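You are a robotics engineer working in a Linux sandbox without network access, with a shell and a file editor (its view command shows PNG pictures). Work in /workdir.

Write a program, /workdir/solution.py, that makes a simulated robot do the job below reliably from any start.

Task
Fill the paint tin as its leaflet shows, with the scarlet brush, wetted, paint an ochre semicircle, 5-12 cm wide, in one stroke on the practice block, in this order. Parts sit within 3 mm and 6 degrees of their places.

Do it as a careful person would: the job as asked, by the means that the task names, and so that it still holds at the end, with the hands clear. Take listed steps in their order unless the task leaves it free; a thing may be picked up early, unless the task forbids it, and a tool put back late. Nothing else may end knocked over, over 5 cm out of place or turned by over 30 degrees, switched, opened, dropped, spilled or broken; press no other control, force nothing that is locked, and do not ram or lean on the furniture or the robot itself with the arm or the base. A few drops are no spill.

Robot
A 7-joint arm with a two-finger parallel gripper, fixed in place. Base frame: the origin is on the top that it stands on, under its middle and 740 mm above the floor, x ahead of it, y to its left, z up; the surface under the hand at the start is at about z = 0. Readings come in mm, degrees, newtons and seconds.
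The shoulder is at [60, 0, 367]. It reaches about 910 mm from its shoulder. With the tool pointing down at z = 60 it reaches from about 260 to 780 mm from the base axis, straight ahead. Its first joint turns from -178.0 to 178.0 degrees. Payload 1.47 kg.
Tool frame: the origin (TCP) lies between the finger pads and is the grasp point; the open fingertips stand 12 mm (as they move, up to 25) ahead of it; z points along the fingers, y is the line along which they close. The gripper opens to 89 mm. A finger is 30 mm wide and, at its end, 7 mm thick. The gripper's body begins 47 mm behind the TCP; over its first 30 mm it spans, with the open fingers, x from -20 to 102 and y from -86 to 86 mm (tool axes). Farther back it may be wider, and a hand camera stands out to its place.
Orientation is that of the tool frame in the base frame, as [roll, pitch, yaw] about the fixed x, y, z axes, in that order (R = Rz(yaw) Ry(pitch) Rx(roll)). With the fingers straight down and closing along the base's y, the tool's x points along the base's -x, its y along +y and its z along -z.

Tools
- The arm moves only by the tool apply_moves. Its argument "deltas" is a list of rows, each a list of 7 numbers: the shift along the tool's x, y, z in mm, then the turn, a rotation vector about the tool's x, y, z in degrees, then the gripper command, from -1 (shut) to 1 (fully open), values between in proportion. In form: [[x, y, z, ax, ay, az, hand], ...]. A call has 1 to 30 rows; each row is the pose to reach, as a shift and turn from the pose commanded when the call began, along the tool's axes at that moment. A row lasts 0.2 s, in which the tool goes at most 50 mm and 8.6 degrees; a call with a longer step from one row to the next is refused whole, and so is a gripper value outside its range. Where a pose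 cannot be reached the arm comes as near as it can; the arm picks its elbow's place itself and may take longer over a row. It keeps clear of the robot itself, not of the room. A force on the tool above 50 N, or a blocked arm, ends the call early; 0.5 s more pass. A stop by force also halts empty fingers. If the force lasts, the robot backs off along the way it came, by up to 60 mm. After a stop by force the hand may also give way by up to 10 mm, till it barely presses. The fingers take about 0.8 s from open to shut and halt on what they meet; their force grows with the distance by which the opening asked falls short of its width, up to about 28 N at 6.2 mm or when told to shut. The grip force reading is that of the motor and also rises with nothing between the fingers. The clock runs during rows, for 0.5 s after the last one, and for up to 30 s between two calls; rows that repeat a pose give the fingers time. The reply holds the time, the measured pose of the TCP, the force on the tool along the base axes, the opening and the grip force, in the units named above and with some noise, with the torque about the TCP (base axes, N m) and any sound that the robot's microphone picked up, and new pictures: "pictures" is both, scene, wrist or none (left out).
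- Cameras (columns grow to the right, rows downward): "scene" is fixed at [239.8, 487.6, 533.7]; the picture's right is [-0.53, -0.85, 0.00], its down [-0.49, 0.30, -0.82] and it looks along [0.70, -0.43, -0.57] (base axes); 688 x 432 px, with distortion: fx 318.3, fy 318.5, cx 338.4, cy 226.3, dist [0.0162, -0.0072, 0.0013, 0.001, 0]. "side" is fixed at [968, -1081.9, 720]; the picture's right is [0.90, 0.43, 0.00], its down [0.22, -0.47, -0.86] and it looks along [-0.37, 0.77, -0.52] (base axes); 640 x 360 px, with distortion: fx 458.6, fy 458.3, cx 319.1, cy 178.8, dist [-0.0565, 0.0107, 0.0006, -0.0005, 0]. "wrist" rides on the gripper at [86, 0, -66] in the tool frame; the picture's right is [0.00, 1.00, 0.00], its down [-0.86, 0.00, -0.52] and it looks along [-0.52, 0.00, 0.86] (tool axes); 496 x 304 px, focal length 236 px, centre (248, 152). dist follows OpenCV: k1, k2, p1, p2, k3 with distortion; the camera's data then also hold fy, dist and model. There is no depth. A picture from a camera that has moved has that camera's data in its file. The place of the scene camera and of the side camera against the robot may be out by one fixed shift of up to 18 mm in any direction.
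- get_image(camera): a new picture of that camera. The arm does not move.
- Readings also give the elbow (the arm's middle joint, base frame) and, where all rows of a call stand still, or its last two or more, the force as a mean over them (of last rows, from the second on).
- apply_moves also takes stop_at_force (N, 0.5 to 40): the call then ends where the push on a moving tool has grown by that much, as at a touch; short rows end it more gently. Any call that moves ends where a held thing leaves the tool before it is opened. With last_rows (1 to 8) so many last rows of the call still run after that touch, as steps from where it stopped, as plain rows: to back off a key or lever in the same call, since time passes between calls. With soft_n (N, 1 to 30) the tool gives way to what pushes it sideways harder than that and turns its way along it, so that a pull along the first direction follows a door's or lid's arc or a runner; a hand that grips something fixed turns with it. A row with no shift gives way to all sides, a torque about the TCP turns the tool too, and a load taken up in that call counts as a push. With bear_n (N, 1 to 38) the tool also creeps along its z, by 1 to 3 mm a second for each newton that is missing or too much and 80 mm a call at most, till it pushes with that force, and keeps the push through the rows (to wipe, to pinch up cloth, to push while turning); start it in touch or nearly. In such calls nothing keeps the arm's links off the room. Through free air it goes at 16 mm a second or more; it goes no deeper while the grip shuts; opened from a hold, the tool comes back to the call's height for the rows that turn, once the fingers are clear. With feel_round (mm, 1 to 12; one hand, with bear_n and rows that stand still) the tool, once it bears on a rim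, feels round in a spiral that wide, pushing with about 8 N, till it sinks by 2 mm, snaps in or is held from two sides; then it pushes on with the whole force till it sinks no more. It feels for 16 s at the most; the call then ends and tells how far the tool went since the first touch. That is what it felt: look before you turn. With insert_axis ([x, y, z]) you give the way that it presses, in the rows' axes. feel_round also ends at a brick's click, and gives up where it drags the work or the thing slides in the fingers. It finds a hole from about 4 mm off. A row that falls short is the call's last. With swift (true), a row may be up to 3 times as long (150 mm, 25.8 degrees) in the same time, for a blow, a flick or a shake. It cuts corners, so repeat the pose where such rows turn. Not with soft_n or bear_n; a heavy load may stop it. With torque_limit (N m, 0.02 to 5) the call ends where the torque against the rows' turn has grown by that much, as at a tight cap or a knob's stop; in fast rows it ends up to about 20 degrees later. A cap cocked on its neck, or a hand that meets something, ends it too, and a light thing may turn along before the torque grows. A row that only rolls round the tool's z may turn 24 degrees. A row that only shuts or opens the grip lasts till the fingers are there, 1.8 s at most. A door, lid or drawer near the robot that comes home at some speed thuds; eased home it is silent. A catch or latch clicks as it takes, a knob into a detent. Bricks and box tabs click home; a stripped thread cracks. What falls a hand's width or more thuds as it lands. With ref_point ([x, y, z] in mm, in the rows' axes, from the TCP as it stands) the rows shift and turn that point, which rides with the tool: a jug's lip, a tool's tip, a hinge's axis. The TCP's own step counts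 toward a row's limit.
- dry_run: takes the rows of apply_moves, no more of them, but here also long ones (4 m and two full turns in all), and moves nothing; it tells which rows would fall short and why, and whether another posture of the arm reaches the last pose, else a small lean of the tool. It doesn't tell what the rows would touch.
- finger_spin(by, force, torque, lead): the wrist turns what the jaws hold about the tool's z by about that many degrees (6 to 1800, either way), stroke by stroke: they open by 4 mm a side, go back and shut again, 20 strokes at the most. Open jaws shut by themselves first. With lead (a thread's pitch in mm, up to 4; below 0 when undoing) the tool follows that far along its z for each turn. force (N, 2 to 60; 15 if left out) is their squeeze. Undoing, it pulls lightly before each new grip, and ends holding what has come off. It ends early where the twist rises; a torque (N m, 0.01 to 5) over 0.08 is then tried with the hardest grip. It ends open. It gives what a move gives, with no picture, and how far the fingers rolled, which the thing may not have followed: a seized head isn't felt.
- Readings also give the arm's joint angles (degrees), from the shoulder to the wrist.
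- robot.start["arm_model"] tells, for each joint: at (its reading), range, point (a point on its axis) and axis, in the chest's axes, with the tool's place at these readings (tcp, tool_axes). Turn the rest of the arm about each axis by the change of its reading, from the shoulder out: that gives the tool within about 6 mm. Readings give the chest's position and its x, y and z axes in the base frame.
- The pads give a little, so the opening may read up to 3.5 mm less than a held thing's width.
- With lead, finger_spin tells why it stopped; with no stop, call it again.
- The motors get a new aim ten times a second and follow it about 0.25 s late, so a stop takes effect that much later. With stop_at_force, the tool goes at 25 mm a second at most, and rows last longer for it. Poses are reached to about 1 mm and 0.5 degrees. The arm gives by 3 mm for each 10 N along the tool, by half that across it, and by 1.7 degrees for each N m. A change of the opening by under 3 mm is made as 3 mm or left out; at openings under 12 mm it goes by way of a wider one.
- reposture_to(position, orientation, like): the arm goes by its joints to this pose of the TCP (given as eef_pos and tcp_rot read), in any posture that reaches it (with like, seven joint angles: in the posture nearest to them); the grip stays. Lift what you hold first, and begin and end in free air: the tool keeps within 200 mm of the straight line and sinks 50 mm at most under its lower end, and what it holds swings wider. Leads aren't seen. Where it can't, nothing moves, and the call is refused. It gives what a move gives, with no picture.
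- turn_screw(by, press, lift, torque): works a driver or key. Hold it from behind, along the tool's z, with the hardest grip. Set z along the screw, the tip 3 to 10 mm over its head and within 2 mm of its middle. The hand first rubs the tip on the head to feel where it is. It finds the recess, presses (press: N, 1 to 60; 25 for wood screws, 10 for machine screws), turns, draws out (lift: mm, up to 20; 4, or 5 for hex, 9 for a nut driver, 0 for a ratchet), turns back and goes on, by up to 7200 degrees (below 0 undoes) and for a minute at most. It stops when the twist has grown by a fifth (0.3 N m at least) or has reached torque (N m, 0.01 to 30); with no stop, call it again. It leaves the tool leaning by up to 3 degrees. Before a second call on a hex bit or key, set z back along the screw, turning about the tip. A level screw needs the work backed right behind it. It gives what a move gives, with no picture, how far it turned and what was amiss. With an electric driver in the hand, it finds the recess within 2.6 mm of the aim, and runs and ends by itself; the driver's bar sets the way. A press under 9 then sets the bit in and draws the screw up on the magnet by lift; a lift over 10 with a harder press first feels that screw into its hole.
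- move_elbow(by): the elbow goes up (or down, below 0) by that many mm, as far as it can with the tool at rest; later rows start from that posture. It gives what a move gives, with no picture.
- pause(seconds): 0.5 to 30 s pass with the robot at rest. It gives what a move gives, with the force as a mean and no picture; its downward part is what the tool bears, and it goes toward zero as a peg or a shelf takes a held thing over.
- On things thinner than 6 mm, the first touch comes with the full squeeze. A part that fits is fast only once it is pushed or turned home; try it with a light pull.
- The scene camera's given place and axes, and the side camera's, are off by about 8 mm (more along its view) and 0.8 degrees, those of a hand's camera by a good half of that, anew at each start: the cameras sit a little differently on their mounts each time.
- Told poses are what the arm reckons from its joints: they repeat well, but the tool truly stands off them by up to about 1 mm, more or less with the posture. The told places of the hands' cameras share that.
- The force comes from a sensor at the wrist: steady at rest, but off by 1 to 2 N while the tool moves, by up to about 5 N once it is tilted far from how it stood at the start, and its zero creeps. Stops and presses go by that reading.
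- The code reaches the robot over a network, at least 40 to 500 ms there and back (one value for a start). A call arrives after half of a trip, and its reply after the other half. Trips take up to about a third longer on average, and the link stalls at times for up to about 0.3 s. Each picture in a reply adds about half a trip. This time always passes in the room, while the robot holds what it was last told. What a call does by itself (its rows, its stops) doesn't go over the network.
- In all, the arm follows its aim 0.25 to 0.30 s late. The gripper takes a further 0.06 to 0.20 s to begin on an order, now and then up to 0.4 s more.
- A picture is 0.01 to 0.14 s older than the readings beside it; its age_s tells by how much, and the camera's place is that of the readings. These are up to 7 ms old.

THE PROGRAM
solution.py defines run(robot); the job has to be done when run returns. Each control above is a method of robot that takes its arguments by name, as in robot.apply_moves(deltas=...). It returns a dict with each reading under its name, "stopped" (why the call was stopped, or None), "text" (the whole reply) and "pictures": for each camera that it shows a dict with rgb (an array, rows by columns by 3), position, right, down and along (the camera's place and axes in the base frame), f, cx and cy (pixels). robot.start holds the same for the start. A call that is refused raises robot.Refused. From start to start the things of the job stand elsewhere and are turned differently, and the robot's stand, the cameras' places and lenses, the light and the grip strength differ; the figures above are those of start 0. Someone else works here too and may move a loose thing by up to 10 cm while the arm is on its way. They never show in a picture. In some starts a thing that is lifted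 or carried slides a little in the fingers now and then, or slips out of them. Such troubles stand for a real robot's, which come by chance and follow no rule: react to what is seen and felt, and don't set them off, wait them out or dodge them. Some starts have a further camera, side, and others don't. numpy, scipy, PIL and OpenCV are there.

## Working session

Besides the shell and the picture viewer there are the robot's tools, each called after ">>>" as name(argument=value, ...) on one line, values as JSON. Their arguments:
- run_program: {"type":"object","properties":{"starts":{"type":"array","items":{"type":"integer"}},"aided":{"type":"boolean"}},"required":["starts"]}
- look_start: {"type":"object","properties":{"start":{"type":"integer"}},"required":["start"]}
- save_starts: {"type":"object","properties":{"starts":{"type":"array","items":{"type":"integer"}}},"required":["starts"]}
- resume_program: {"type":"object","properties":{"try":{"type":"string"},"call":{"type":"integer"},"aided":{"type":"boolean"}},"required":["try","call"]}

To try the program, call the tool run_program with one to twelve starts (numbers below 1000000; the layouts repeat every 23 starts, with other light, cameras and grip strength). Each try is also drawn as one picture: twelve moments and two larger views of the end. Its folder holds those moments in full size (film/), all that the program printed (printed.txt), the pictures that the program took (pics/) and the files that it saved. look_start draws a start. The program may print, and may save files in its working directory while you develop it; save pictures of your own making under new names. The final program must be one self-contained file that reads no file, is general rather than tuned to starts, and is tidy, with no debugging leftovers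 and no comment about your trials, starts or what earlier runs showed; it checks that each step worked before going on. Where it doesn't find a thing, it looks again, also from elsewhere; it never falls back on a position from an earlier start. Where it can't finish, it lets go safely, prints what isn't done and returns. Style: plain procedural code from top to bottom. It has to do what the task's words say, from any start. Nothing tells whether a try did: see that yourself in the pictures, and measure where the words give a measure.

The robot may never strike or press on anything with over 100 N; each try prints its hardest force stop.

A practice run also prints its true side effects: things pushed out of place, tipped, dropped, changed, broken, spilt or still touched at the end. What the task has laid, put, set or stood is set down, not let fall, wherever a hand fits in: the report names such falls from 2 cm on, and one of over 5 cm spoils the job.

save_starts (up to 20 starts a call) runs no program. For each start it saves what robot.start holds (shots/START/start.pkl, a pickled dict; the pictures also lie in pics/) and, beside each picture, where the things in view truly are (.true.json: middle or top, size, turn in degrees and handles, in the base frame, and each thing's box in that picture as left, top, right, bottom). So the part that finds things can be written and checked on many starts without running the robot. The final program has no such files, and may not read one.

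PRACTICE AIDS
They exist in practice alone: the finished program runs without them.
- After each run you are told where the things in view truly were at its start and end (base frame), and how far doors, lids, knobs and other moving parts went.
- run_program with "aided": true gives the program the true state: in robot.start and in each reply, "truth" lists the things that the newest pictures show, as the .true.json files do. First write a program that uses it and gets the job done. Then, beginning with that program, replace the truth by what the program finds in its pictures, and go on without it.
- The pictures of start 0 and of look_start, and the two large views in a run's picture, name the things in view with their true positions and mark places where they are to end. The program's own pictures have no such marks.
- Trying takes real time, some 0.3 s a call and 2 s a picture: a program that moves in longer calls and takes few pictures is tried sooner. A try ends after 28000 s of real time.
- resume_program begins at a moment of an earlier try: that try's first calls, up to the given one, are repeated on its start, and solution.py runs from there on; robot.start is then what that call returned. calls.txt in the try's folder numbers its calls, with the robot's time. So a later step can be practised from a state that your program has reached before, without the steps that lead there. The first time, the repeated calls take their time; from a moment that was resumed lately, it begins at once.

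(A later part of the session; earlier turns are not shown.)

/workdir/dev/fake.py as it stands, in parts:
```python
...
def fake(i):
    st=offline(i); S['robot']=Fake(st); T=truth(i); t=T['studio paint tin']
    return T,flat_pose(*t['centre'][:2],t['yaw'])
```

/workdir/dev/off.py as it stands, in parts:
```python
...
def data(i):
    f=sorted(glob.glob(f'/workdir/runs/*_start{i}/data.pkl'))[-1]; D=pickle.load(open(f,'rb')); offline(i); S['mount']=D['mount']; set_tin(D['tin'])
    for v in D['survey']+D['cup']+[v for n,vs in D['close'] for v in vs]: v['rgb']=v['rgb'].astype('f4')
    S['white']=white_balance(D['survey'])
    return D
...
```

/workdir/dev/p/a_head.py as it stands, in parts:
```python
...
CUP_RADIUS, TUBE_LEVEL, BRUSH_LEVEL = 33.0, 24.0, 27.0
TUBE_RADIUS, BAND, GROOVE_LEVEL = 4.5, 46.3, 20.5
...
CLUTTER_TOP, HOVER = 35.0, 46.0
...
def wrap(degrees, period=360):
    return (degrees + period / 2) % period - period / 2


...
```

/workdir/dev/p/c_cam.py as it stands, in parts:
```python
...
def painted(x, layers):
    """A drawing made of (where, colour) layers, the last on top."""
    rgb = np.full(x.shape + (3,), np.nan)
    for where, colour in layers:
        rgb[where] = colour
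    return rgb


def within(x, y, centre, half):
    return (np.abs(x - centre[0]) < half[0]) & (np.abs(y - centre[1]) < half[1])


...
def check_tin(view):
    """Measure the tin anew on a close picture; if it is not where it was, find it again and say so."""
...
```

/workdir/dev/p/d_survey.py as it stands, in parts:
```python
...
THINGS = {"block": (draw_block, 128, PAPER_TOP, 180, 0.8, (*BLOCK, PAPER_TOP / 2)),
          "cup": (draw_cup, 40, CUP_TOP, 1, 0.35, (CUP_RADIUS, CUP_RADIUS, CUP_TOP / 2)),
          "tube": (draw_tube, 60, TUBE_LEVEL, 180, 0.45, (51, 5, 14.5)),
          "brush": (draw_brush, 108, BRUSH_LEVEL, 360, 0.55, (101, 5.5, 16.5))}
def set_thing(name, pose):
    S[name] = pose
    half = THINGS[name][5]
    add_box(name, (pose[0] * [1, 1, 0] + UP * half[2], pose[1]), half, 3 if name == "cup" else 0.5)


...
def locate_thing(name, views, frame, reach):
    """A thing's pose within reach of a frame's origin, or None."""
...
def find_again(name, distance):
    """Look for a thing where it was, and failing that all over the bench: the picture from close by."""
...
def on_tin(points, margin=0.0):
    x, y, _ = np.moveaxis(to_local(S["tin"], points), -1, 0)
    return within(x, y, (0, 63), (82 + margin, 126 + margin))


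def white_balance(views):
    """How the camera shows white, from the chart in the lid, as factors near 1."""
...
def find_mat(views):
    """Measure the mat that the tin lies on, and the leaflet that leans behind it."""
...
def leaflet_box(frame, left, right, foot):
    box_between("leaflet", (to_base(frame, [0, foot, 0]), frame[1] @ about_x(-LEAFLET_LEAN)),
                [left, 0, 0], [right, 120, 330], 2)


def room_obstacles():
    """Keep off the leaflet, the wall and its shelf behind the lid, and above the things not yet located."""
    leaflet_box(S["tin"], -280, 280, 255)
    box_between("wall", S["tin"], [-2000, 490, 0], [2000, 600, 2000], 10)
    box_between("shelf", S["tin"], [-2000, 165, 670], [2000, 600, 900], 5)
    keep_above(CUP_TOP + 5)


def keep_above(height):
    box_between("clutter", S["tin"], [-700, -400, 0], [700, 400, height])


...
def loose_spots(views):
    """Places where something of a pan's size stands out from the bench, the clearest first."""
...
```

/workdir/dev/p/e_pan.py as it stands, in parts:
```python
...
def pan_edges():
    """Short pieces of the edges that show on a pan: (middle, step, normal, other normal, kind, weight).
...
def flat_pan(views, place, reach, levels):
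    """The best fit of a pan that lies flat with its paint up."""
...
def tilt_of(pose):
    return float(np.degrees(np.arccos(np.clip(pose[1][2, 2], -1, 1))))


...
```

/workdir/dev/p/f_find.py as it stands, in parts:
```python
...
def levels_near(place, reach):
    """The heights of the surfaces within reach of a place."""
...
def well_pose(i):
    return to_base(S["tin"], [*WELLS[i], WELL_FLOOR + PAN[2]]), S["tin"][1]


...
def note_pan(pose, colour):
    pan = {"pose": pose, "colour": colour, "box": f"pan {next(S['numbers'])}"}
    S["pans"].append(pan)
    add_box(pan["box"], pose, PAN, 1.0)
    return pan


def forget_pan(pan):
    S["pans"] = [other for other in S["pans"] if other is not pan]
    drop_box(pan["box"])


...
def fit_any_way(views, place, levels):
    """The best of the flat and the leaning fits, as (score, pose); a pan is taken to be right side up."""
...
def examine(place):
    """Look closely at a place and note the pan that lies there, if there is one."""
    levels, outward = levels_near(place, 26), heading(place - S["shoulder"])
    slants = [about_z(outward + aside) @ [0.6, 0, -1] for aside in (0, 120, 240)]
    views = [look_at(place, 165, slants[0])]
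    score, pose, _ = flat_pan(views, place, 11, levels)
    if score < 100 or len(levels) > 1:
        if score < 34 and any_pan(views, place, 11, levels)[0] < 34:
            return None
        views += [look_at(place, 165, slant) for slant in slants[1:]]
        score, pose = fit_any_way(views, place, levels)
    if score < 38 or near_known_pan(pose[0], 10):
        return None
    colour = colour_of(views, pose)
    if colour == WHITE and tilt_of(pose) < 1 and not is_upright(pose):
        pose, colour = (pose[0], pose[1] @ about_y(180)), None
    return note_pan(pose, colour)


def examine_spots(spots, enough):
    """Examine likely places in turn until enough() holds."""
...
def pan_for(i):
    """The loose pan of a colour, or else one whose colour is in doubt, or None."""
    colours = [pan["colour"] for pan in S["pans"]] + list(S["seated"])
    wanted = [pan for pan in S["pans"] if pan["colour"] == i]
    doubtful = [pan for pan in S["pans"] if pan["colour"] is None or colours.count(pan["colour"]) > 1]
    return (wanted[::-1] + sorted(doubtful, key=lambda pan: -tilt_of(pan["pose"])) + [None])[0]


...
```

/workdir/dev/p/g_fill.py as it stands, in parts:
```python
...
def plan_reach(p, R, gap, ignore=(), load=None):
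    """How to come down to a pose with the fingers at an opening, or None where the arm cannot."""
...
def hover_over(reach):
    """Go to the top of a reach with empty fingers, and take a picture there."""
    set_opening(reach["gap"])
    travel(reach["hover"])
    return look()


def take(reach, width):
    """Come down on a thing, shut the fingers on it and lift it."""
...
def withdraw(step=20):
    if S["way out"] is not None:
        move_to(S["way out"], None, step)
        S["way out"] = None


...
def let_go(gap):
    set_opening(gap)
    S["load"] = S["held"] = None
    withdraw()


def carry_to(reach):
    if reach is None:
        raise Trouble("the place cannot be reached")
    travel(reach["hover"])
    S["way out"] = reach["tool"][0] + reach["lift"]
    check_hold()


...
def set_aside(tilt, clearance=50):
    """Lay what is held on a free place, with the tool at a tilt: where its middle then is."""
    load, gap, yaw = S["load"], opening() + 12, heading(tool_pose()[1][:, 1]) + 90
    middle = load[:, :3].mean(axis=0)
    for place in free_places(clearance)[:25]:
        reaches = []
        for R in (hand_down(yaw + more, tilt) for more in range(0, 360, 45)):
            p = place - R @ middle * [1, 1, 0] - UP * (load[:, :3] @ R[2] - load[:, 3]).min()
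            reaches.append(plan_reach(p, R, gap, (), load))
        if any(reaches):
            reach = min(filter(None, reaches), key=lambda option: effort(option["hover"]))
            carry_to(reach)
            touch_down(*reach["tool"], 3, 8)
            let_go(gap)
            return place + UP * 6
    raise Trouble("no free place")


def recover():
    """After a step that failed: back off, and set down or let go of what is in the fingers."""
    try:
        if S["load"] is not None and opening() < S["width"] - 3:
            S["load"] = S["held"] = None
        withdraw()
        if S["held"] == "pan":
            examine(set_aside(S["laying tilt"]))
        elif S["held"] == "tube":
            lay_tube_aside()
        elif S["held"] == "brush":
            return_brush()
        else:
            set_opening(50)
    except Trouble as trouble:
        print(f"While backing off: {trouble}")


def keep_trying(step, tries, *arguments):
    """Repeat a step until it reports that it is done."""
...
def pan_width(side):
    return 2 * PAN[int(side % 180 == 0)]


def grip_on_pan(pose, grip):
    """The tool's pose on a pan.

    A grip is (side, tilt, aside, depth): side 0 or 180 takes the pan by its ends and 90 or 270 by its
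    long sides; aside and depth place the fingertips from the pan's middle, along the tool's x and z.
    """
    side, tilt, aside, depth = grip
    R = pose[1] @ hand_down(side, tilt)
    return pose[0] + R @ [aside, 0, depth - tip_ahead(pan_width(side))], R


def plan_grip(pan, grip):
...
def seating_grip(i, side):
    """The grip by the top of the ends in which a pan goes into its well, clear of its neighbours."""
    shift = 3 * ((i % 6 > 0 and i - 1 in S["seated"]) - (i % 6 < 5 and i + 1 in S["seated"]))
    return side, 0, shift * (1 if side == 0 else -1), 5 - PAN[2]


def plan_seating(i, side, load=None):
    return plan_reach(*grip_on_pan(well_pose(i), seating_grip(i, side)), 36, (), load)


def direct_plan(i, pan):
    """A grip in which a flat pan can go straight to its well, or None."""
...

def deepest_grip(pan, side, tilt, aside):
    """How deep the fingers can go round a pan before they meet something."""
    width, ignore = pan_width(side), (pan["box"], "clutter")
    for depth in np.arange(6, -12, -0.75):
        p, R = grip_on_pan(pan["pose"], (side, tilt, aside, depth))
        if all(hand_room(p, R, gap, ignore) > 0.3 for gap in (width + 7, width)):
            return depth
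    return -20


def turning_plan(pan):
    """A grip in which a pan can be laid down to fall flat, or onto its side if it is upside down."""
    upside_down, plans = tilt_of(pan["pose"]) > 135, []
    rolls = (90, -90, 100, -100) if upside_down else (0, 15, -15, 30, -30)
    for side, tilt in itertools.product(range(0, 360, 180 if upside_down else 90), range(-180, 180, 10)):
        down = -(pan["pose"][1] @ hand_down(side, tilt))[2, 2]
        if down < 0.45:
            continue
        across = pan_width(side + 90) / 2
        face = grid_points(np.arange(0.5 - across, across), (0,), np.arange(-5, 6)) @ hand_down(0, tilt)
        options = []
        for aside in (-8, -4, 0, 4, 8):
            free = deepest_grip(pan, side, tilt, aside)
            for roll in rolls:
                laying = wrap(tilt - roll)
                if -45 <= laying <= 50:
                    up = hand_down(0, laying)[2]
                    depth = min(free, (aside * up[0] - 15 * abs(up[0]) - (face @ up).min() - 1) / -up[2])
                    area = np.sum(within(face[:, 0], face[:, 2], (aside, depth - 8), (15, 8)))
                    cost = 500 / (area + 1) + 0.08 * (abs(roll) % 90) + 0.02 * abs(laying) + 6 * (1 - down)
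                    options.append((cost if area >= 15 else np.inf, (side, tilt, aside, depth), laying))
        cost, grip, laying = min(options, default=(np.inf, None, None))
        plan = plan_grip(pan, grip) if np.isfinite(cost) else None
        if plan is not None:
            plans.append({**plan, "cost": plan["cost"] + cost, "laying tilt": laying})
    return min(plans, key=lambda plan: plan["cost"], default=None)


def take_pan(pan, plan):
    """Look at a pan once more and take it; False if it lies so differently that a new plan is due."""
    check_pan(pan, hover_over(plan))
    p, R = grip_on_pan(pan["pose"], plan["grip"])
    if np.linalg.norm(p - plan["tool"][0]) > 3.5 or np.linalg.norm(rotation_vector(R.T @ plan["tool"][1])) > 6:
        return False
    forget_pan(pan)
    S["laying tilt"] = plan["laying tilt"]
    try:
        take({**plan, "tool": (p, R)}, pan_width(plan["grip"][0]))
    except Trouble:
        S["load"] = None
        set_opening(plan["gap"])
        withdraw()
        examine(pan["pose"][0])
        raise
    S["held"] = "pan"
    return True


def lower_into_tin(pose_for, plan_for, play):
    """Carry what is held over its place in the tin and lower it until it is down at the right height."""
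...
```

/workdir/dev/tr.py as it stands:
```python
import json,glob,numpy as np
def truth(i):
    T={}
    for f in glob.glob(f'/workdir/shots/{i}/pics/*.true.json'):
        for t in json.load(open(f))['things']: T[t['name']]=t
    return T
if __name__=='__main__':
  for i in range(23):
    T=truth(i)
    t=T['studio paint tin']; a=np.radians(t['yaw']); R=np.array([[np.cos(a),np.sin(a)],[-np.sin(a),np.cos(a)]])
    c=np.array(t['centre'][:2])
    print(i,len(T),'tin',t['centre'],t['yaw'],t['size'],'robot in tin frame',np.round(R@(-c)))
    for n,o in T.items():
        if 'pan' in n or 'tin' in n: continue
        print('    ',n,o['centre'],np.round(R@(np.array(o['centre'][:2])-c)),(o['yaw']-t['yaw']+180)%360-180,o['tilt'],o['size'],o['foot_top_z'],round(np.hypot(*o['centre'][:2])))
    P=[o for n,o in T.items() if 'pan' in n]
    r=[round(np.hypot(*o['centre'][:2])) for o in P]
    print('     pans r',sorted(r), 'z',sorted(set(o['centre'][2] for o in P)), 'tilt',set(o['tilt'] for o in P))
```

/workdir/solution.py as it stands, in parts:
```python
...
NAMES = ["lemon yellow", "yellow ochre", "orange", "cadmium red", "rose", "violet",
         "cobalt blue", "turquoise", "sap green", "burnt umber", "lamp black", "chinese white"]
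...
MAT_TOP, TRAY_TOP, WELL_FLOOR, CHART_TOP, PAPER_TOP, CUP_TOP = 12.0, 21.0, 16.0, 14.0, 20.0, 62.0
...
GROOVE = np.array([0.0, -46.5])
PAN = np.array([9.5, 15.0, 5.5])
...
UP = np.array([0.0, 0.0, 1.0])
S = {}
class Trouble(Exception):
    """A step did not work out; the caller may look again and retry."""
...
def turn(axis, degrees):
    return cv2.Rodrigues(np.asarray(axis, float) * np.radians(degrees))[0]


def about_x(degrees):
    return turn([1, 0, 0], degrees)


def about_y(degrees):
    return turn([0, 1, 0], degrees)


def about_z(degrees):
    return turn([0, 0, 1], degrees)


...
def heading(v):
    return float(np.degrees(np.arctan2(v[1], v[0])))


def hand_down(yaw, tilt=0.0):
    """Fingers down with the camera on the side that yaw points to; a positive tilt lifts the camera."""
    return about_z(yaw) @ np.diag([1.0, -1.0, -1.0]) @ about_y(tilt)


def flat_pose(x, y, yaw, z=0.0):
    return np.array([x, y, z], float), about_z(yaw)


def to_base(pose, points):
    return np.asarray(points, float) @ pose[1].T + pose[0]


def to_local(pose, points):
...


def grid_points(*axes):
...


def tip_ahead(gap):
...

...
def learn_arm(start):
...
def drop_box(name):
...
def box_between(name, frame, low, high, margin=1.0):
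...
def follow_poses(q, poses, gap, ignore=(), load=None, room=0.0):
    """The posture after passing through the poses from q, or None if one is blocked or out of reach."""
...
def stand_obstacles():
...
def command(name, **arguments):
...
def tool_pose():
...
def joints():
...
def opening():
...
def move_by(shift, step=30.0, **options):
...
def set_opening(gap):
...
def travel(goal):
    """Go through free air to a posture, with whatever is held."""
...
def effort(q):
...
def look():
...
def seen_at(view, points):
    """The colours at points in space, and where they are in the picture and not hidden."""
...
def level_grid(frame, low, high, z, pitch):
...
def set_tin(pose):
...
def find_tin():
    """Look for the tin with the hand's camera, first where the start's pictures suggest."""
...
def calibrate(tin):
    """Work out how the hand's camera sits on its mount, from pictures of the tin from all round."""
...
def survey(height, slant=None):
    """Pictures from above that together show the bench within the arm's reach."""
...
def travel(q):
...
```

```bash
cd /workdir; cat >> dev/p/g_fill.py <<'E'
def measure_tube(view, guess, level):
    """The tube's pose and the height of its middle, from the dark bands at its ends; None if they don't show."""
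    bands = []
    for side in (-1, 1):
        patch = level_grid(guess, (side * BAND - 12, -9), (side * BAND + 12, 9), level + TUBE_RADIUS, 0.25)[:, ::side]
        rgb, visible = seen_at(view, patch)
        shade = cv2.blur(rgb.mean(axis=2), (7, 25))
        inner, band, outer = shade[:, :-24], shade[:, 12:-12], shade[:, 24:]
        dip = np.minimum((inner + outer) / 2 - band, 3 * (outer - band)) * visible[:, 12:-12]
        if dip.max() < 18:
            return None
        weight = np.maximum(dip - 0.75 * dip.max(), 0)[..., None]
        bands.append((patch[:, 12:-12] * weight).sum(axis=(0, 1)) / weight.sum())
    eye, run = view["pose"][0], bands[1] - bands[0]
    middle = eye + (np.mean(bands, axis=0) - eye) * 2 * BAND / np.linalg.norm(run)
    return flat_pose(*middle[:2], heading(run)), middle[2] - TUBE_RADIUS


def note_tube(pose, level):
    set_thing("tube", pose)
    S["tube level"] = level


def grip_on_tube(pose, level, side, roll=0):
    floor = TRAY_TOP if on_tin(pose[0]) else max(levels_near(pose[0], 12))
    R = pose[1] @ about_x(roll) @ hand_down(side)
    return pose[0] * [1, 1, 0] + UP * max(level - 2, floor + 1.2) - R[:, 2] * tip_ahead(9), R


def plan_tube_grip(pose, level, ignore=("tube",)):
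    for roll, gap in itertools.product((0, 20, -20), (30, 18)):
        plans = []
        for side in (0, 180):
            tool = grip_on_tube(pose, level, side, roll)
            axis = to_local(tool, to_base(pose, grid_points(np.linspace(-46, 46, 7), (0,), (level,))))
            reach = plan_reach(*tool, gap, ignore, np.c_[axis, [TUBE_RADIUS] * 7])
            plans += [] if reach is None else [{**reach, "side": side, "roll": roll}]
        if plans:
            return min(plans, key=lambda plan: effort(plan["hover"]))
    raise Trouble("no way to grip the tube")


def groove_pose():
    return to_base(S["tin"], [*GROOVE, 0]) * [1, 1, 0], S["tin"][1]


def lay_tube_aside():
    place = set_aside(0, 70)
    note_tube(flat_pose(*place[:2], heading(tool_pose()[1][:, 0])), place[2] + TUBE_RADIUS)


def stow_tube():
    """One try at laying the tube in the groove: True once it lies there."""
    plan = plan_tube_grip(S["tube"], S["tube level"])
    seen = measure_tube(hover_over(plan), S["tube"], S["tube level"])
    if seen is None:
        view = find_again("tube", 170)
        note_tube(*(measure_tube(view, S["tube"], TUBE_LEVEL - 4) or (S["tube"], TUBE_LEVEL - 4)))
        return False
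    note_tube(*seen)
    p, R = grip_on_tube(*seen, plan["side"], plan["roll"])
    if np.linalg.norm(p - plan["tool"][0]) > 4:
        return False
    drop_box("tube")
    take({**plan, "tool": (p, R)}, 2 * TUBE_RADIUS)
    S["held"] = "tube"

    def over_groove():
        return grip_on_tube(groove_pose(), GROOVE_LEVEL, side)

    side = 180 * (tool_pose()[1][:, 0] @ S["tin"][1][:, 0] < 0)
    if plan_reach(*over_groove(), 15, (), S["load"]) is None:
        side = 180 - side
    lower_into_tin(over_groove, lambda: plan_reach(*over_groove(), 15, (), S["load"]), 0.8)
    let_go(15)
    note_tube(groove_pose(), GROOVE_LEVEL)
    set_opening(40)
    return tube_in_groove(look())


def tube_in_groove(view):
    check_tin(view)
    seen = measure_tube(view, groove_pose(), GROOVE_LEVEL)
    if seen is None:
        raise Trouble("the tube does not show in the groove")
    note_tube(*seen)
    return np.all(np.abs(to_local(groove_pose(), seen[0][0])[:2]) < (1.7, 2.2)) and seen[1] < GROOVE_LEVEL + 2.5


E
python3 - <<'E'
p='/workdir/dev/p/g_fill.py'; s=open(p).read()
s=s.replace('''    """Lay what is held on a free place, with the tool at a tilt: where its middle then is."""''','''    """Lay what is held on a free place, with the tool at a tilt: the place."""''').replace("return place + UP * 6","return place")
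s=s.replace('''    try:
        if S["load"] is not None and opening()''','''    try:
        command("pause", seconds=0.5)
        if S["load"] is not None and opening()''')
s=s.replace('''def plan_tube_grip(pose, level, ignore=("tube",)):''','def plan_tube_grip(pose, level):').replace('reach = plan_reach(*tool, gap, ignore, np.c_[axis','reach = plan_reach(*tool, gap, ("tube",), np.c_[axis')
open(p,'w').write(s)
p='/workdir/dev/p/f_find.py'; s=open(p).read()
s=s.replace('''    levels, outward = levels_near(place, 26), heading(place - S["shoulder"])
''','''    levels, outward = levels_near(place, 26), heading(place - S["shoulder"])
    place = np.array([place[0], place[1], max(levels) + PAN[2]])
''')
open(p,'w').write(s)
E
cat > dev/p/y_main.py <<'E'
# ---------------------------------------------------------------- the job

def begin(robot):
    S.clear()
    S.update({"robot": robot, "now": robot.start, "grip": 1.0, "load": None, "held": None, "way out": None,
              "boxes": {}, "packed": {}, "hands": {}, "mount": np.zeros(6), "edges": pan_edges(),
              "seated": set(), "pans": [], "numbers": itertools.count(), "chance": np.random.default_rng(0)})
    learn_arm(robot.start)
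    stand_obstacles()


def get_bearings():
    """Find the tin, settle the camera's mounting on it, and go over the bench round it."""
    set_tin(find_tin())
    room_obstacles()
    set_tin(calibrate(S["tin"]))
    room_obstacles()
    S["survey"] = views = survey(300)
    S["white"] = white_balance(views)
    find_mat(views)
    for name in THINGS:
        frame = S["tin"][0] * [1, 1, 0], S["tin"][1]
        pose = locate_thing(name, views, frame, 450) or locate_thing(name, survey(240), frame, 450)
        if pose is None:
            raise Trouble(f"the {name} was not found")
        set_thing(name, pose)
    S["tube level"] = TUBE_LEVEL
    keep_above(CLUTTER_TOP)
    examine_spots(loose_spots(views), lambda: len(S["pans"]) == len(NAMES))
    return True


def stand_clear():
    withdraw()
    for height in (150, 80, 40):
        p, R = tool_pose()
        q = follow_poses(joints(), [(p + UP * height * t, R) for t in (0.3, 0.6, 1)], opening(), ("clutter",))
        if q is not None:
            move_by(UP * height)
            return


def run(robot):
    begin(robot)
    steps = [("finding the things", get_bearings, 2)]
    steps += [(f"the {name} pan", fill_well, 12, i) for i, name in enumerate(NAMES)]
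    steps += [("the tube", stow_tube, 8), ("the semicircle", paint, 4)]
    for done, (_, *step) in enumerate(steps):
        if not keep_trying(*step):
            print("Not done: " + ", ".join(name for name, *_ in steps[done:]))
            break
    else:
        print("The tin is filled and the semicircle is painted.")
    try:
        if S["held"] is not None:
            recover()
        stand_clear()
    except Trouble as trouble:
        print(f"The hand could not be moved clear: {trouble}")
E
cat > dev/p/h_paint.py <<'E'
def paint():
    return True


E
cat > dev/z_debug.py <<'E'


# ======== debugging hooks (development only)
import time, pickle, traceback
np.set_printoptions(suppress=True, precision=1, linewidth=170)
LOG = []; TR = {}; VIEWS = []; CNT = {'calls': 0}
def log(*a): LOG.append(f"[{CNT['calls']} t{S['now']['time']:.0f}] " + ' '.join(str(x) for x in a))
def tl(p): return to_local(S['tin'], p).round(1)
def nearest_truth(p):
    c = [(np.linalg.norm(np.array(t['centre'])[:2] - p[:2]), n) for n, t in TR.items()]
    if not c: return ''
    d, n = min(c); t = TR[n]
    return f"| {n[:14]} d{np.array(t['centre']) - p} tilt {t['tilt']} yaw {t['yaw']}"
def hook(name, after):
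    f = globals()[name]
    def g(*a, **k):
        try: r = f(*a, **k)
        except Trouble as e:
            log(name, 'TROUBLE', e); raise
        if after: after(r, *a, **k)
        return r
    globals()[name] = g
def _cmd(r, name, **k):
    CNT['calls'] += 1
    for t in r.get('truth') or []: TR[t['name']] = t
    if r['stopped'] and not k.get('stop_at_force'): log('STOPPED', name, r['stopped'])
    if r.get('sound'): log('SOUND', r['sound'])
hook('command', _cmd)
def _look(v):
    VIEWS.append({**{k: x for k, x in v.items() if k != 'slopes'}, 'rgb': v['rgb'].astype('u1'), 'truth': dict(TR), 'call': CNT['calls'], 'tin': S.get('tin'), 'seated': set(S['seated'])}); v['n'] = len(VIEWS) - 1
hook('look', _look)
hook('examine', lambda r, p: log('examine', tl(p), f'v{len(VIEWS)-1}', None if r is None else (r['colour'], round(tilt_of(r['pose'])), round(heading(r['pose'][1][:, 0]))), '' if r is None else nearest_truth(r['pose'][0])))
hook('lettering_heights', lambda r, v, p: log('lettering', np.round(r, 3).tolist(), f"v{v['n']}"))
hook('check_pan', lambda r, pan, v: log('check_pan', pan['colour'], f"v{v['n']}", round(heading(pan['pose'][1][:, 0]), 1), nearest_truth(pan['pose'][0])))
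hook('turning_plan', lambda r, pan: log('turning', pan['colour'], round(tilt_of(pan['pose'])), r and (np.round(r['grip'], 1).tolist(), r['laying tilt'], r['gap'], round(r['cost'], 1), r['hover'].round())))
hook('take', lambda r, reach, w: log('took', opening(), S['now']['grasp_force']))
hook('touch_down', lambda r, *a: log('touch', round(r, 2), S['now']['wrist_force'], opening()))
hook('check_tin', lambda r, v: log('tin', r, S['tin'][0], round(heading(S['tin'][1][:, 0]), 2), f"v{v['n']}"))
hook('sits_in_well', lambda r, i, v: log('sits', i, r, flat_pan([v], well_pose(i)[0], 3.2, [well_pose(i)[0][2] - PAN[2]])[1][0] - well_pose(i)[0], nearest_truth(well_pose(i)[0])))
hook('measure_tube', lambda r, v, g, l: log('tube', f"v{v['n']}", r and (tl(r[0][0]), round(heading(r[0][1][:, 0]), 1), round(r[1], 1)), r and nearest_truth(r[0][0])))
hook('set_aside', lambda r, *a: log('aside', tl(r)))
hook('search_for_pans', lambda r, *a: log('searched'))
hook('travel', lambda r, q: np.abs(joints() - q).max() > 12 and log('posture off', q, joints()))
hook('get_bearings', lambda r: log('bearings', S['mount'], [tl(S[n][0])[:2] for n in THINGS]))
_print = print
def print(*a): log('PRINT', *a); _print(f"[{CNT['calls']}]", *a)
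_run = run
def run(robot):
    t0 = time.time()
    try: _run(robot)
    except Exception: _print(traceback.format_exc()[-900:])
    open('log.txt', 'w').write('\n'.join(LOG) + '\n')
    pickle.dump({'views': VIEWS, 'S': {k: v for k, v in S.items() if k not in ('robot', 'now', 'survey', 'numbers', 'packed')}}, open('dbg.pkl', 'wb'))
    _print('real', round(time.time() - t0), 'cpu', round(time.process_time()), 'calls', CNT['calls'], 'looks', len(VIEWS))
E
cat > dev/build.sh <<'E'
#!/bin/bash
cd /workdir; cat dev/p/[a-y]_*.py "$@" > solution.py; python3 -m py_compile solution.py; wc -l solution.py
E
chmod +x dev/build.sh; dev/build.sh dev/z_debug.py; python3 -m pyflakes solution.py 2>/dev/null | head
cat > dev/t14.py <<'E'
exec(open('dev/off.py').read()); exec(open('dev/fake.py').read())
# planning with true poses
def setup(i):
    T,tin=fake(i); r=S['robot']; begin(r); set_tin(tin); room_obstacles(); keep_above(CLUTTER_TOP)
    S['mat']=(to_base(tin,[0,75,0]),tin[1]); S['mat half']=np.array([400,160.]); box_between('mat',S['mat'],[-400,-160,0],[400,160,12],.5); leaflet_box(tin,-220,220,266)
    for n,xy in (('block',(205,-10)),('cup',(150,140)),('tube',(-200,150)),('brush',(275,90))): set_thing(n,(to_base(tin,[*xy,0]),tin[1]))
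    for k,n in enumerate(NAMES):
        t=T[n+' whole pan']; R=about_z(t['yaw']); c=np.array(t['centre'],float); l=to_local(tin,c)
        if t['tilt'] in (90,180): R=R@about_y(t['tilt']); c[2]=round(c[2]-4)//12*12+(9.5 if t['tilt']==90 else 5.5)
        elif t['tilt']: R=turn(tin[1][:,0],t['tilt']*(1 if l[1]<0 else -1))@R; c[2]=np.abs(R[2])@PAN
        else: c[2]=t['foot_top_z'][0]+5.5
        note_pan((c,R),k)
    return T
if __name__=='__main__':
  for i in map(int,sys.argv[1:]):
    setup(i); out=[]; t=time.time()
    for k in range(12):
        pan=pan_for(k); plan=direct_plan(k,pan) or turning_plan(pan)
        if plan is None: out.append(f'{k}:NONE'); forget_pan(pan); continue
        try:
            set_opening(plan['gap']); travel(plan['hover']); forget_pan(pan); S['load']=plan['load']; S['width']=0; set_opening(pan_width(plan['grip'][0]))
            if 'side' in plan: carry_to(plan_seating(k,plan['side'],S['load'])); S['way out']=None; S['load']=None
            else:
                pl=set_aside(plan['laying tilt']); out.append(f"{k}:t{tilt_of(pan['pose']):.0f} g{np.round(plan['grip']).astype(int).tolist()} l{plan['laying tilt']:.0f} c{plan['cost']:.0f}")
        except Trouble as e: out.append(f'{k}:{e}'); S['load']=None
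        S['seated'].add(k); set_tin(S['tin'])
    print(i,round(time.time()-t),S['robot'].calls,' | '.join(out))
E
python3 dev/t14.py 0 1 2 3 4 5 6 7 8 9 10 11 > /tmp/a.txt 2>&1 & python3 dev/t14.py 12 13 14 15 16 17 18 19 20 21 22 > /tmp/b.txt 2>&1; wait; cat /tmp/a.txt /tmp/b.txt
```

```text
1741 solution.py
0 10 98 0:t0 g[90, -20, -4, 0] l-20 c6 | 1:t0 g[270, -20, -4, 0] l-20 c5 | 4:t0 g[270, -10, 0, 1] l-10 c5 | 9:t0 g[0, 30, 4, -2] l30 c13 | 10:t0 g[180, 0, -8, 4] l0 c4 | 11:t0 g[270, 0, -4, 4] l0 c3
1 6 73 1:t0 g[90, -20, -4, 0] l-20 c8 | 4:t0 g[180, -30, -8, 1] l-30 c7 | 9:NONE | 10:t27 g[90, -10, 0, 1] l-10 c4
2 12 106 0:t0 g[180, -40, -8, -2] l-40 c12 | 1:t0 g[270, -10, 4, 1] l-10 c4 | 2:t28 g[90, 50, 4, -3] l35 c7 | 4:t0 g[180, -20, -8, 2] l-20 c6 | 5:t29 g[270, -10, 0, 1] l-10 c4 | 7:t0 g[90, -10, 4, 1] l-10 c5 | 9:t90 g[0, 50, -8, 0] l20 c14 | 10:t28 g[270, -20, 0, 3] l-5 c5
3 7 96 1:t23 g[90, 10, 0, 1] l10 c4 | 3:t0 g[180, 20, 8, 2] l20 c6 | 6:t0 g[270, -20, -4, 0] l-20 c6 | 7:t0 g[180, 20, 8, 2] l20 c5 | 11:t46 g[270, -60, -8, 4] l-45 c8
4 7 91 0:t0 g[90, 30, 8, 1] l30 c8 | 5:t0 g[90, -40, -8, -1] l-40 c10 | 6:t0 g[270, 20, 4, 0] l20 c5 | 7:NONE | 8:t0 g[270, 10, 0, 1] l10 c4 | 10:t27 g[90, -10, 0, 1] l-10 c4
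5 11 113 0:t0 g[180, -20, -8, 2] l-20 c6 | 1:t0 g[90, 10, 0, 1] l10 c3 | 2:t46 g[90, 80, 8, -7] l50 c17 | 3:t0 g[270, -30, -8, 1] l-30 c7 | 6:t0 g[0, 20, 8, 2] l20 c6 | 7:t0 g[0, 0, 4, 4] l0 c4 | 8:t27 g[90, 10, 0, 1] l10 c4 | 10:t32 g[90, -10, 0, 1] l-10 c4
6 4 87 1:t90 g[180, -40, 8, 4] l-10 c10 | 3:t0 g[0, 10, 4, 2] l10 c5 | 6:t0 g[270, 10, 0, 1] l10 c4
7 10 100 4:t0 g[270, -10, 4, 1] l-10 c4 | 7:t0 g[90, 0, 0, 4] l0 c5 | 8:t0 g[90, 0, 4, 4] l0 c2 | 9:t0 g[270, -30, -8, 1] l-30 c8 | 10:t0 g[180, 40, 8, -1] l40 c11 | 11:t34 g[270, -40, -8, 5] l-25 c6
8 6 88 1:t0 g[270, 10, 0, 1] l10 c4 | 3:t0 g[0, 10, 4, 2] l10 c5 | 8:t0 g[90, 0, 4, 4] l0 c3 | 10:t0 g[90, 10, 0, 1] l10 c4
9 3 80 4:t24 g[90, -10, 0, 1] l-10 c4 | 6:t0 g[90, -10, 0, 1] l-10 c4
10 9 111 0:t0 g[180, 10, 4, 2] l10 c5 | 2:t0 g[90, 0, 0, 4] l0 c2 | 3:t0 g[90, 10, 0, 1] l10 c3 | 4:t41 g[90, 10, 0, 1] l10 c5 | 5:t26 g[270, -10, 0, 1] l-10 c4 | 6:t0 g[0, 30, 8, 1] l30 c9 | 8:t0 g[0, 30, 8, 1] l30 c9
11 7 96 0:t0 g[90, 10, 0, 1] l10 c4 | 3:t0 g[180, 10, 4, 2] l10 c6 | 4:t33 g[270, 0, 0, 4] l0 c4 | 5:t0 g[90, -20, -4, 0] l-20 c6 | 10:t0 g[90, 10, 0, 1] l10 c4
12 5 81 5:t90 g[0, 60, 0, 0] l30 c9 | 7:t0 g[270, -10, 0, 1] l-10 c6 | 9:t0 g[90, -20, -4, 0] l-20 c6
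13 7 95 0:t0 g[270, 10, 0, 1] l10 c4 | 1:t27 g[270, 10, 0, 1] l10 c4 | 3:t0 g[180, 10, 4, 2] l10 c5 | 6:t0 g[0, 20, 8, 2] l20 c6 | 7:t0 g[90, 10, 0, 1] l10 c4
14 6 98 1:t0 g[0, 30, 8, 1] l30 c7 | 2:NONE | 3:t0 g[180, -20, -8, 2] l-20 c6 | 4:t90 g[180, -40, 8, 2] l-10 c13 | 6:t0 g[180, 30, 8, 1] l30 c8 | 10:t0 g[270, -10, 0, 1] l-10 c4
15 9 99 0:t0 g[270, 20, 4, 0] l20 c5 | 3:t0 g[270, -30, -8, 1] l-30 c8 | 4:t0 g[270, 10, 0, 1] l10 c3 | 5:t42 g[270, 10, 0, 1] l10 c5 | 8:t29 g[270, 10, 0, 1] l10 c4 | 9:t0 g[180, -10, -4, 2] l-10 c4
16 2 80 1:t180 g[0, -130, 8, -3] l-30 c16
17 4 75 0:t0 g[0, 0, -8, 4] l0 c5 | 1:t33 g[90, -30, -4, 4] l-15 c5
18 6 87 1:t0 g[180, -40, -8, -1] l-40 c10 | 4:t90 g[0, 80, 0, -6] l50 c17 | 9:t0 g[90, 0, 0, 4] l0 c3 | 10:t0 g[270, -10, 0, 1] l-10 c4
19 6 90 1:t0 g[90, 10, 0, 1] l10 c4 | 3:t0 g[0, 10, 4, 2] l10 c6 | 6:t0 g[90, 10, 0, 1] l10 c4 | 7:t41 g[90, 10, 0, 1] l10 c5
20 9 109 1:t30 g[270, 0, 0, 4] l0 c4 | 3:t0 g[0, -30, -8, 1] l-30 c8 | 4:t0 g[270, 20, 4, 0] l20 c5 | 8:NONE | 9:t90 g[0, 80, 8, 4] l50 c10 | 10:t90 g[180, -40, 8, 2] l-10 c15 | 11:t34 g[0, -50, 0, -1] l-20 c13
21 7 85 1:t26 g[270, 70, 8, 2] l40 c10 | 8:t0 g[270, 0, -4, 4] l0 c3 | 10:t0 g[0, 30, 4, -2] l30 c11 | 11:t0 g[90, 10, 0, 1] l10 c4
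22 8 89 0:t0 g[270, 0, -4, 4] l0 c3 | 1:t0 g[270, -10, 0, 1] l-10 c5 | 2:t0 g[180, 30, 8, 1] l30 c11 | 4:t90 g[0, 70, 4, 0] l40 c9 | 9:t0 g[90, -10, 0, 1] l-10 c4 | 10:NONE
```

```bash
cd /workdir; python3 - <<'E'
p='/workdir/dev/p/g_fill.py'; s=open(p).read()
a=s.index('def turning_plan'); b=s.index('def take_pan')
s=s[:a]+'''def ways_to_lay(side, tilt, upside_down):
    """The tool's tilts for laying down a pan held in a grip, each with a cost.

    A pan that is let go at a roll of up to 40 degrees falls flat. One that cannot be turned so far
    at once is put on its long side, to be taken again.
    """
    rolls = {} if upside_down else {0: 0, 15: 1.2, 30: 2.4, 40: 5}
    if side % 180 == 0:
        rolls.update({80: 21, 90: 20, 100: 21})
    ways = [(wrap(tilt - sign * roll), cost) for roll, cost in rolls.items() for sign in (1, -1)]
    return [(laying, cost + 0.02 * abs(laying)) for laying, cost in ways if -45 <= laying <= 50]


def turning_plan(pan):
    """A grip in which a pan that cannot go straight to its well can be laid down better, or None."""
    plans = []
    for side, tilt in itertools.product(range(0, 360, 90), range(-180, 180, 10)):
        down = -(pan["pose"][1] @ hand_down(side, tilt))[2, 2]
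        ways = ways_to_lay(side, tilt, tilt_of(pan["pose"]) > 135)
        if down < 0.4 or not ways:
            continue
        across = pan_width(side + 90) / 2
        face = grid_points(np.arange(0.5 - across, across), (0,), np.arange(-5, 6)) @ hand_down(0, tilt)
        options = []
        for aside in (-16, -12, -8, -4, 0, 4, 8, 12, 16):
            free = deepest_grip(pan, side, tilt, aside)
            for laying, cost in ways:
                up = hand_down(0, laying)[2]
                depth = min(free, (aside * up[0] - 15 * abs(up[0]) - (face @ up).min() - 1) / -up[2])
                area = np.sum(within(face[:, 0], face[:, 2], (aside, depth - 8), (15, 8)))
                if area >= 15:
                    options.append((cost + 500 / area + 6 * (1 - down), (side, tilt, aside, depth), laying))
        for cost, grip, laying in sorted(options)[:9:3]:
            plan = plan_grip(pan, grip)
            if plan is not None:
                plans.append({**plan, "cost": plan["cost"] + cost, "laying tilt": laying})
                break
    return min(plans, key=lambda plan: plan["cost"], default=None)


'''+s[b:]
open(p,'w').write(s)
E
cat > dev/t15.py <<'E'
__name__='x'; exec(open('dev/t14.py').read())
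import os
for i in map(int,sys.argv[1:]):
    if glob.glob(f'runs/*_start{i}/data.pkl'):
        D=data(i); fits={}
        for n,vs in D['close']:
            t=vs[0]['truth'][n] if vs else None
            if t and 'pan' in n and t['tilt']: fits[NAMES.index(n[:-10])]=(fit_any_way(vs,np.array(t['centre']),[0,12.]),t['tilt'])
    else: fits={}
    setup(i)
    for k,((sc,pose),tt) in fits.items():
        forget_pan(pan_for(k)); note_pan(pose,k)
    for pan in S['pans']:
        if tilt_of(pan['pose'])>1:
            t=time.time(); plan=turning_plan(pan)
            print(i,pan['colour'],'tilt',round(tilt_of(pan['pose'])),to_local(S['tin'],pan['pose'][0]).round(),plan and (np.round(plan['grip']).tolist(),plan['laying tilt'],plan['gap'],round(plan['cost']),plan['hover'].round()),round(time.time()-t,1))
E
python3 dev/t15.py 1 4 14 2 > /tmp/a.txt 2>&1 & python3 dev/t15.py 20 22 18 6 > /tmp/b.txt 2>&1; wait; cat /tmp/a.txt /tmp/b.txt
```

```text
1 9 tilt 45 [-299.  -92.   15.] None 2.5
1 10 tilt 27 [  19. -101.   13.] ([270.0, 10.0, 0.0, 1.0], 10.0, np.float64(33.0), 5, array([  2.,  29.,   7., 124.,  29.,  33., 100.])) 3.0
4 7 tilt 92 [-291. -101.   10.] ([0.0, 100.0, 8.0, 6.0], 10.0, np.float64(44.0), 25, array([ 82.,  69.,   2.,  51.,   7.,  59., -88.])) 0.9
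4 10 tilt 25 [-86. -97.  12.] ([270.0, 10.0, 0.0, 1.0], 10.0, np.float64(33.0), 4, array([  94.,   37.,   -5.,  109.,  -21.,   43., -115.])) 2.8
14 2 tilt 90 [-23. 251.  10.] ([180.0, -120.0, -4.0, 3.0], -30.0, np.float64(44.0), 27, array([  81.,   46.,  -32.,  115.,  -11.,    6., -113.])) 1.4
14 4 tilt 92 [-197.  -99.   10.] ([0.0, 80.0, 8.0, 4.0], 50.0, np.float64(44.0), 8, array([ 91.,  46.,  -4.,  95., -14.,  38., -89.])) 1.2
2 2 tilt 25 [-42. 246.  12.] ([90.0, 50.0, 8.0, -3.0], 50.0, np.float64(33.0), 9, array([ 55.,  39.,  -3., 119.,   2.,  -7., -17.])) 2.9
2 5 tilt 29 [ 77. -94.  12.] ([90.0, -10.0, 0.0, 1.0], -10.0, np.float64(33.0), 4, array([  1.,  36.,   7., 112.,  28.,  36., -79.])) 2.4
2 9 tilt 90 [-195. -108.    9.] ([180.0, -70.0, -4.0, 1.0], -40.0, np.float64(44.0), 10, array([  17.,    7.,    2.,  162.,   57.,   24., -148.])) 1.1
2 10 tilt 27 [-257.  -95.   12.] ([270.0, -20.0, 0.0, 2.0], -5.0, np.float64(33.0), 5, array([ 29.,   1.,  -3., 168.,  46.,  24., -68.])) 2.6
20 1 tilt 29 [-293.  -97.   13.] ([90.0, 0.0, 0.0, 4.0], 0.0, np.float64(33.0), 4, array([ 51.,  58.,  -8.,  74., -29.,  50., -72.])) 2.2
20 8 tilt 45 [-374.  -92.   14.] None 2.3
20 9 tilt 90 [  83. -101.   10.] ([0.0, 80.0, 8.0, 4.0], 50.0, np.float64(44.0), 10, array([ 92.,  15., -51., 164.,   7.,   8., -94.])) 1.1
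20 10 tilt 91 [ -15. -107.    9.] ([0.0, 80.0, 8.0, 4.0], 50.0, np.float64(44.0), 8, array([ 44.,  21.,  -6., 140., -19.,  25., -49.])) 1.0
20 11 tilt 35 [-15. 243.  13.] ([0.0, -60.0, -4.0, -1.0], -30.0, np.float64(44.0), 10, array([ 14.,  51.,  -7.,  87., -31.,  56., -85.])) 2.8
22 4 tilt 90 [ -66. -107.    9.] ([180.0, -70.0, -4.0, 0.0], -40.0, np.float64(44.0), 10, array([   5.,   22.,    6.,  135.,   27.,   35., -142.])) 1.3
22 10 tilt 86 [-316. -109.   10.] None 1.4
18 4 tilt 92 [-101. -104.   10.] ([180.0, -40.0, 8.0, 4.0], -10.0, np.float64(44.0), 11, array([-16.,  49.,  -4., 148., -73., -58., -20.])) 1.1
6 1 tilt 89 [ -74. -106.    9.] ([0.0, 80.0, 8.0, 4.0], 50.0, np.float64(44.0), 8, array([ 50.,  20., -15., 145., -17.,  15., -85.])) 1.0
```

```bash
cd /workdir; python3 - <<'E'
p='/workdir/dev/p/g_fill.py'; s=open(p).read()
s=s.replace('''    A grip is (side, tilt, aside, depth): side 0 or 180 takes the pan by its ends and 90 or 270 by its
    long sides; aside and depth place the fingertips from the pan's middle, along the tool's x and z.
    """
    side, tilt, aside, depth = grip
    R = pose[1] @ hand_down(side, tilt)
''','''    A grip is (side, tilt, skew, aside, depth). Side 0 or 180 takes the pan by its ends and 90 or 270
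    by its long sides. With a skew the pads meet these faces at an angle, and set the pan straight as
    they shut. Aside and depth place the fingertips from the pan's middle, along the tool's x and z.
    """
    side, tilt, skew, aside, depth = grip
    R = pose[1] @ hand_down(side, tilt) @ about_x(skew)
''')
s=s.replace("return side, 0, shift * (1","return side, 0, 0, shift * (1")
s=s.replace('''def deepest_grip(pan, side, tilt, aside):
    """How deep the fingers can go round a pan before they meet something."""
    width, ignore = pan_width(side), (pan["box"], "clutter")
    for depth in np.arange(6, -12, -0.75):
        p, R = grip_on_pan(pan["pose"], (side, tilt, aside, depth))
''','''def deepest_grip(pan, *grip):
    """How deep the fingers can go round a pan before they meet something."""
    width, ignore = pan_width(grip[0]), (pan["box"], "clutter")
    for depth in np.arange(6, -10, -0.75):
        p, R = grip_on_pan(pan["pose"], (*grip, depth))
''')
a=s.index('def turning_plan'); b=s.index('def take_pan')
s=s[:a]+'''def turning_grips(pan, side, tilt, skew):
    """The grips at one attitude that hold enough of a pan: (cost, grip, tilt for laying it down), best first."""
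    down = -(pan["pose"][1] @ hand_down(side, tilt) @ about_x(skew))[2, 2]
    ways = ways_to_lay(side, tilt, tilt_of(pan["pose"]) > 135)
    if down < 0.4 or not ways:
        return []
    across, lost = pan_width(side + 90) / 2, pan_width(side) / 2 * np.sin(np.radians(abs(skew)))
    face = grid_points(np.arange(0.5 - across, across), (0,), np.arange(-5, 6)) @ hand_down(0, tilt)
    grips = []
    for aside in range(-16, 17, 4):
        free = deepest_grip(pan, side, tilt, skew, aside)
        for laying, cost in ways:
            up = hand_down(0, laying)[2]
            depth = min(free, (aside * up[0] - 15 * abs(up[0]) - (face @ up).min() - 1) / -up[2])
            area = np.sum(within(face[:, 0], face[:, 2], (aside, depth - lost - 8), (15, 8)))
            if area >= 15:
                grips.append((cost + 500 / area + 6 * (1 - down), (side, tilt, skew, aside, depth), laying))
    return sorted(grips)


def turning_plan(pan):
    """A grip in which a pan that cannot go straight to its well can be laid down better, or None."""
    plans = []
    for skews in ((0,), (12, -12), (24, -24)):
        for side, tilt, skew in itertools.product(range(0, 360, 90), range(-180, 180, 10), skews):
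            for cost, grip, laying in turning_grips(pan, side, tilt, skew)[:9:3]:
                plan = plan_grip(pan, grip)
                if plan is not None:
                    plans.append({**plan, "cost": plan["cost"] + cost + 0.5 * abs(skew), "laying tilt": laying})
                    break
        if any(plan["cost"] < 30 for plan in plans):
            break
    return min(plans, key=lambda plan: plan["cost"], default=None)


'''+s[b:]
open(p,'w').write(s)
E
python3 dev/t15.py 1 20 > /tmp/a.txt 2>&1 & python3 dev/t15.py 22 16 > /tmp/b.txt 2>&1; wait; cat /tmp/a.txt /tmp/b.txt
```

```text
1 9 tilt 45 [-299.  -92.   15.] ([270.0, 70.0, -24.0, 8.0, 5.0], 40.0, np.float64(33.0), 21, array([ 47.,  11.,  -2., 155.,  -5.,  45., 142.])) 10.2
1 10 tilt 27 [  19. -101.   13.] ([270.0, 10.0, 0.0, 0.0, 1.0], 10.0, np.float64(33.0), 5, array([  2.,  29.,   7., 124.,  29.,  33., 100.])) 2.2
20 1 tilt 29 [-293.  -97.   13.] ([90.0, 0.0, 0.0, 0.0, 4.0], 0.0, np.float64(33.0), 4, array([ 51.,  58.,  -8.,  74., -29.,  50., -72.])) 2.1
20 8 tilt 45 [-374.  -92.   14.] ([90.0, 10.0, -12.0, 0.0, 1.0], 10.0, np.float64(33.0), 13, array([ 52.,  67., -11.,  62., -36.,  45., -68.])) 5.3
20 9 tilt 90 [  83. -101.   10.] ([0.0, 80.0, 0.0, 8.0, 4.0], 50.0, np.float64(44.0), 10, array([ 92.,  15., -51., 164.,   7.,   8., -94.])) 1.1
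20 10 tilt 91 [ -15. -107.    9.] ([0.0, 80.0, 0.0, 8.0, 4.0], 50.0, np.float64(44.0), 8, array([ 44.,  21.,  -6., 140., -19.,  25., -49.])) 1.1
20 11 tilt 35 [-15. 243.  13.] ([0.0, -60.0, 0.0, -4.0, -1.0], -30.0, np.float64(44.0), 10, array([ 14.,  51.,  -7.,  87., -31.,  56., -85.])) 2.7
22 4 tilt 90 [ -66. -107.    9.] ([180.0, -70.0, 0.0, -4.0, 0.0], -40.0, np.float64(44.0), 10, array([   5.,   22.,    6.,  135.,   27.,   35., -142.])) 1.1
22 10 tilt 86 [-316. -109.   10.] ([0.0, 40.0, -12.0, -12.0, 2.0], 10.0, np.float64(44.0), 19, array([ -5.,  15.,  -1., 159.,  39.,  52.,  14.])) 3.7
```

```bash
cd /workdir
dev/build.sh dev/z_debug.py
```

```text
1762 solution.py
```

>>> run_program(starts=[16], aided=true)

```text
start 16: the program ran to its end; ended at 862 s after 463 calls; force stops 0; side effects: none; picture: runs/013_start16/film.png
truly, at the start (base frame, mm): studio paint tin middle [230.0, 310.0, 17.0], turned -90.0 degrees; lemon yellow whole pan middle [256.0, 654.0, 18.0], turned 124.0 degrees; yellow ochre whole pan middle [117.0, 274.0, 6.0], turned 175.0 degrees; orange whole pan middle [454.0, 400.0, 18.0], turned 172.0 degrees; cadmium red whole pan middle [412.0, 589.0, 18.0], turned 127.0 degrees; rose whole pan middle [203.0, 460.0, 18.0], turned -7.0 degrees; violet whole pan middle [48.0, 567.0, 6.0], turned -6.0 degrees; cobalt blue whole pan middle [264.0, 421.0, 18.0], turned 97.0 degrees; turquoise whole pan middle [251.0, 610.0, 18.0], turned -96.0 degrees; sap green whole pan middle [197.0, 659.0, 18.0], turned 137.0 degrees; burnt umber whole pan middle [158.0, 504.0, 18.0], turned -78.0 degrees; lamp black whole pan middle [96.0, 585.0, 6.0], turned 129.0 degrees; chinese white whole pan middle [446.0, 498.0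, 18.0], turned -20.0 degrees; travel brush tube middle [380.0, 510.0, 24.0], turned -90.0 degrees; scarlet brush middle [320.0, 35.0, 27.0], turned 90.0 degrees; practice block middle [220.0, 105.0, 16.0], turned -90.0 degrees
truly, at the end (base frame, mm): studio paint tin middle [230.0, 310.0, 17.0], turned -90.0 degrees; lemon yellow whole pan middle [265.0, 370.0, 22.0], turned 90.0 degrees; yellow ochre whole pan middle [266.0, 346.0, 22.0], turned -90.0 degrees; orange whole pan middle [265.0, 322.0, 22.0], turned 90.0 degrees; cadmium red whole pan middle [266.0, 299.0, 22.0], turned 90.0 degrees; rose whole pan middle [266.0, 275.0, 22.0], turned -90.0 degrees; violet whole pan middle [266.0, 251.0, 22.0], turned -90.0 degrees; cobalt blue whole pan middle [220.0, 370.0, 22.0], turned -90.0 degrees; turquoise whole pan middle [220.0, 346.0, 22.0], turned -90.0 degrees; sap green whole pan middle [219.0, 322.0, 22.0], turned 90.0 degrees; burnt umber whole pan middle [220.0, 299.0, 22.0], turned 90.0 degrees; lamp black whole pan middle [220.0, 275.0, 22.0], turned 90.0 degrees; chinese white whole pan middle [220.0, 250.0, 22.0], turned 90.0 degrees; travel brush tube middle [184.0, 309.0, 21.0], turned -90.0 degrees; scarlet brush middle [320.0, 35.0, 27.0], turned 90.0 degrees; practice block middle [220.0, 105.0, 16.0], turned -90.0 degrees
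[401] Trying again: the fingers did not shut on the thing
[462] The tin is filled and the semicircle is painted.
real 685 cpu 38 calls 463 looks 105
```

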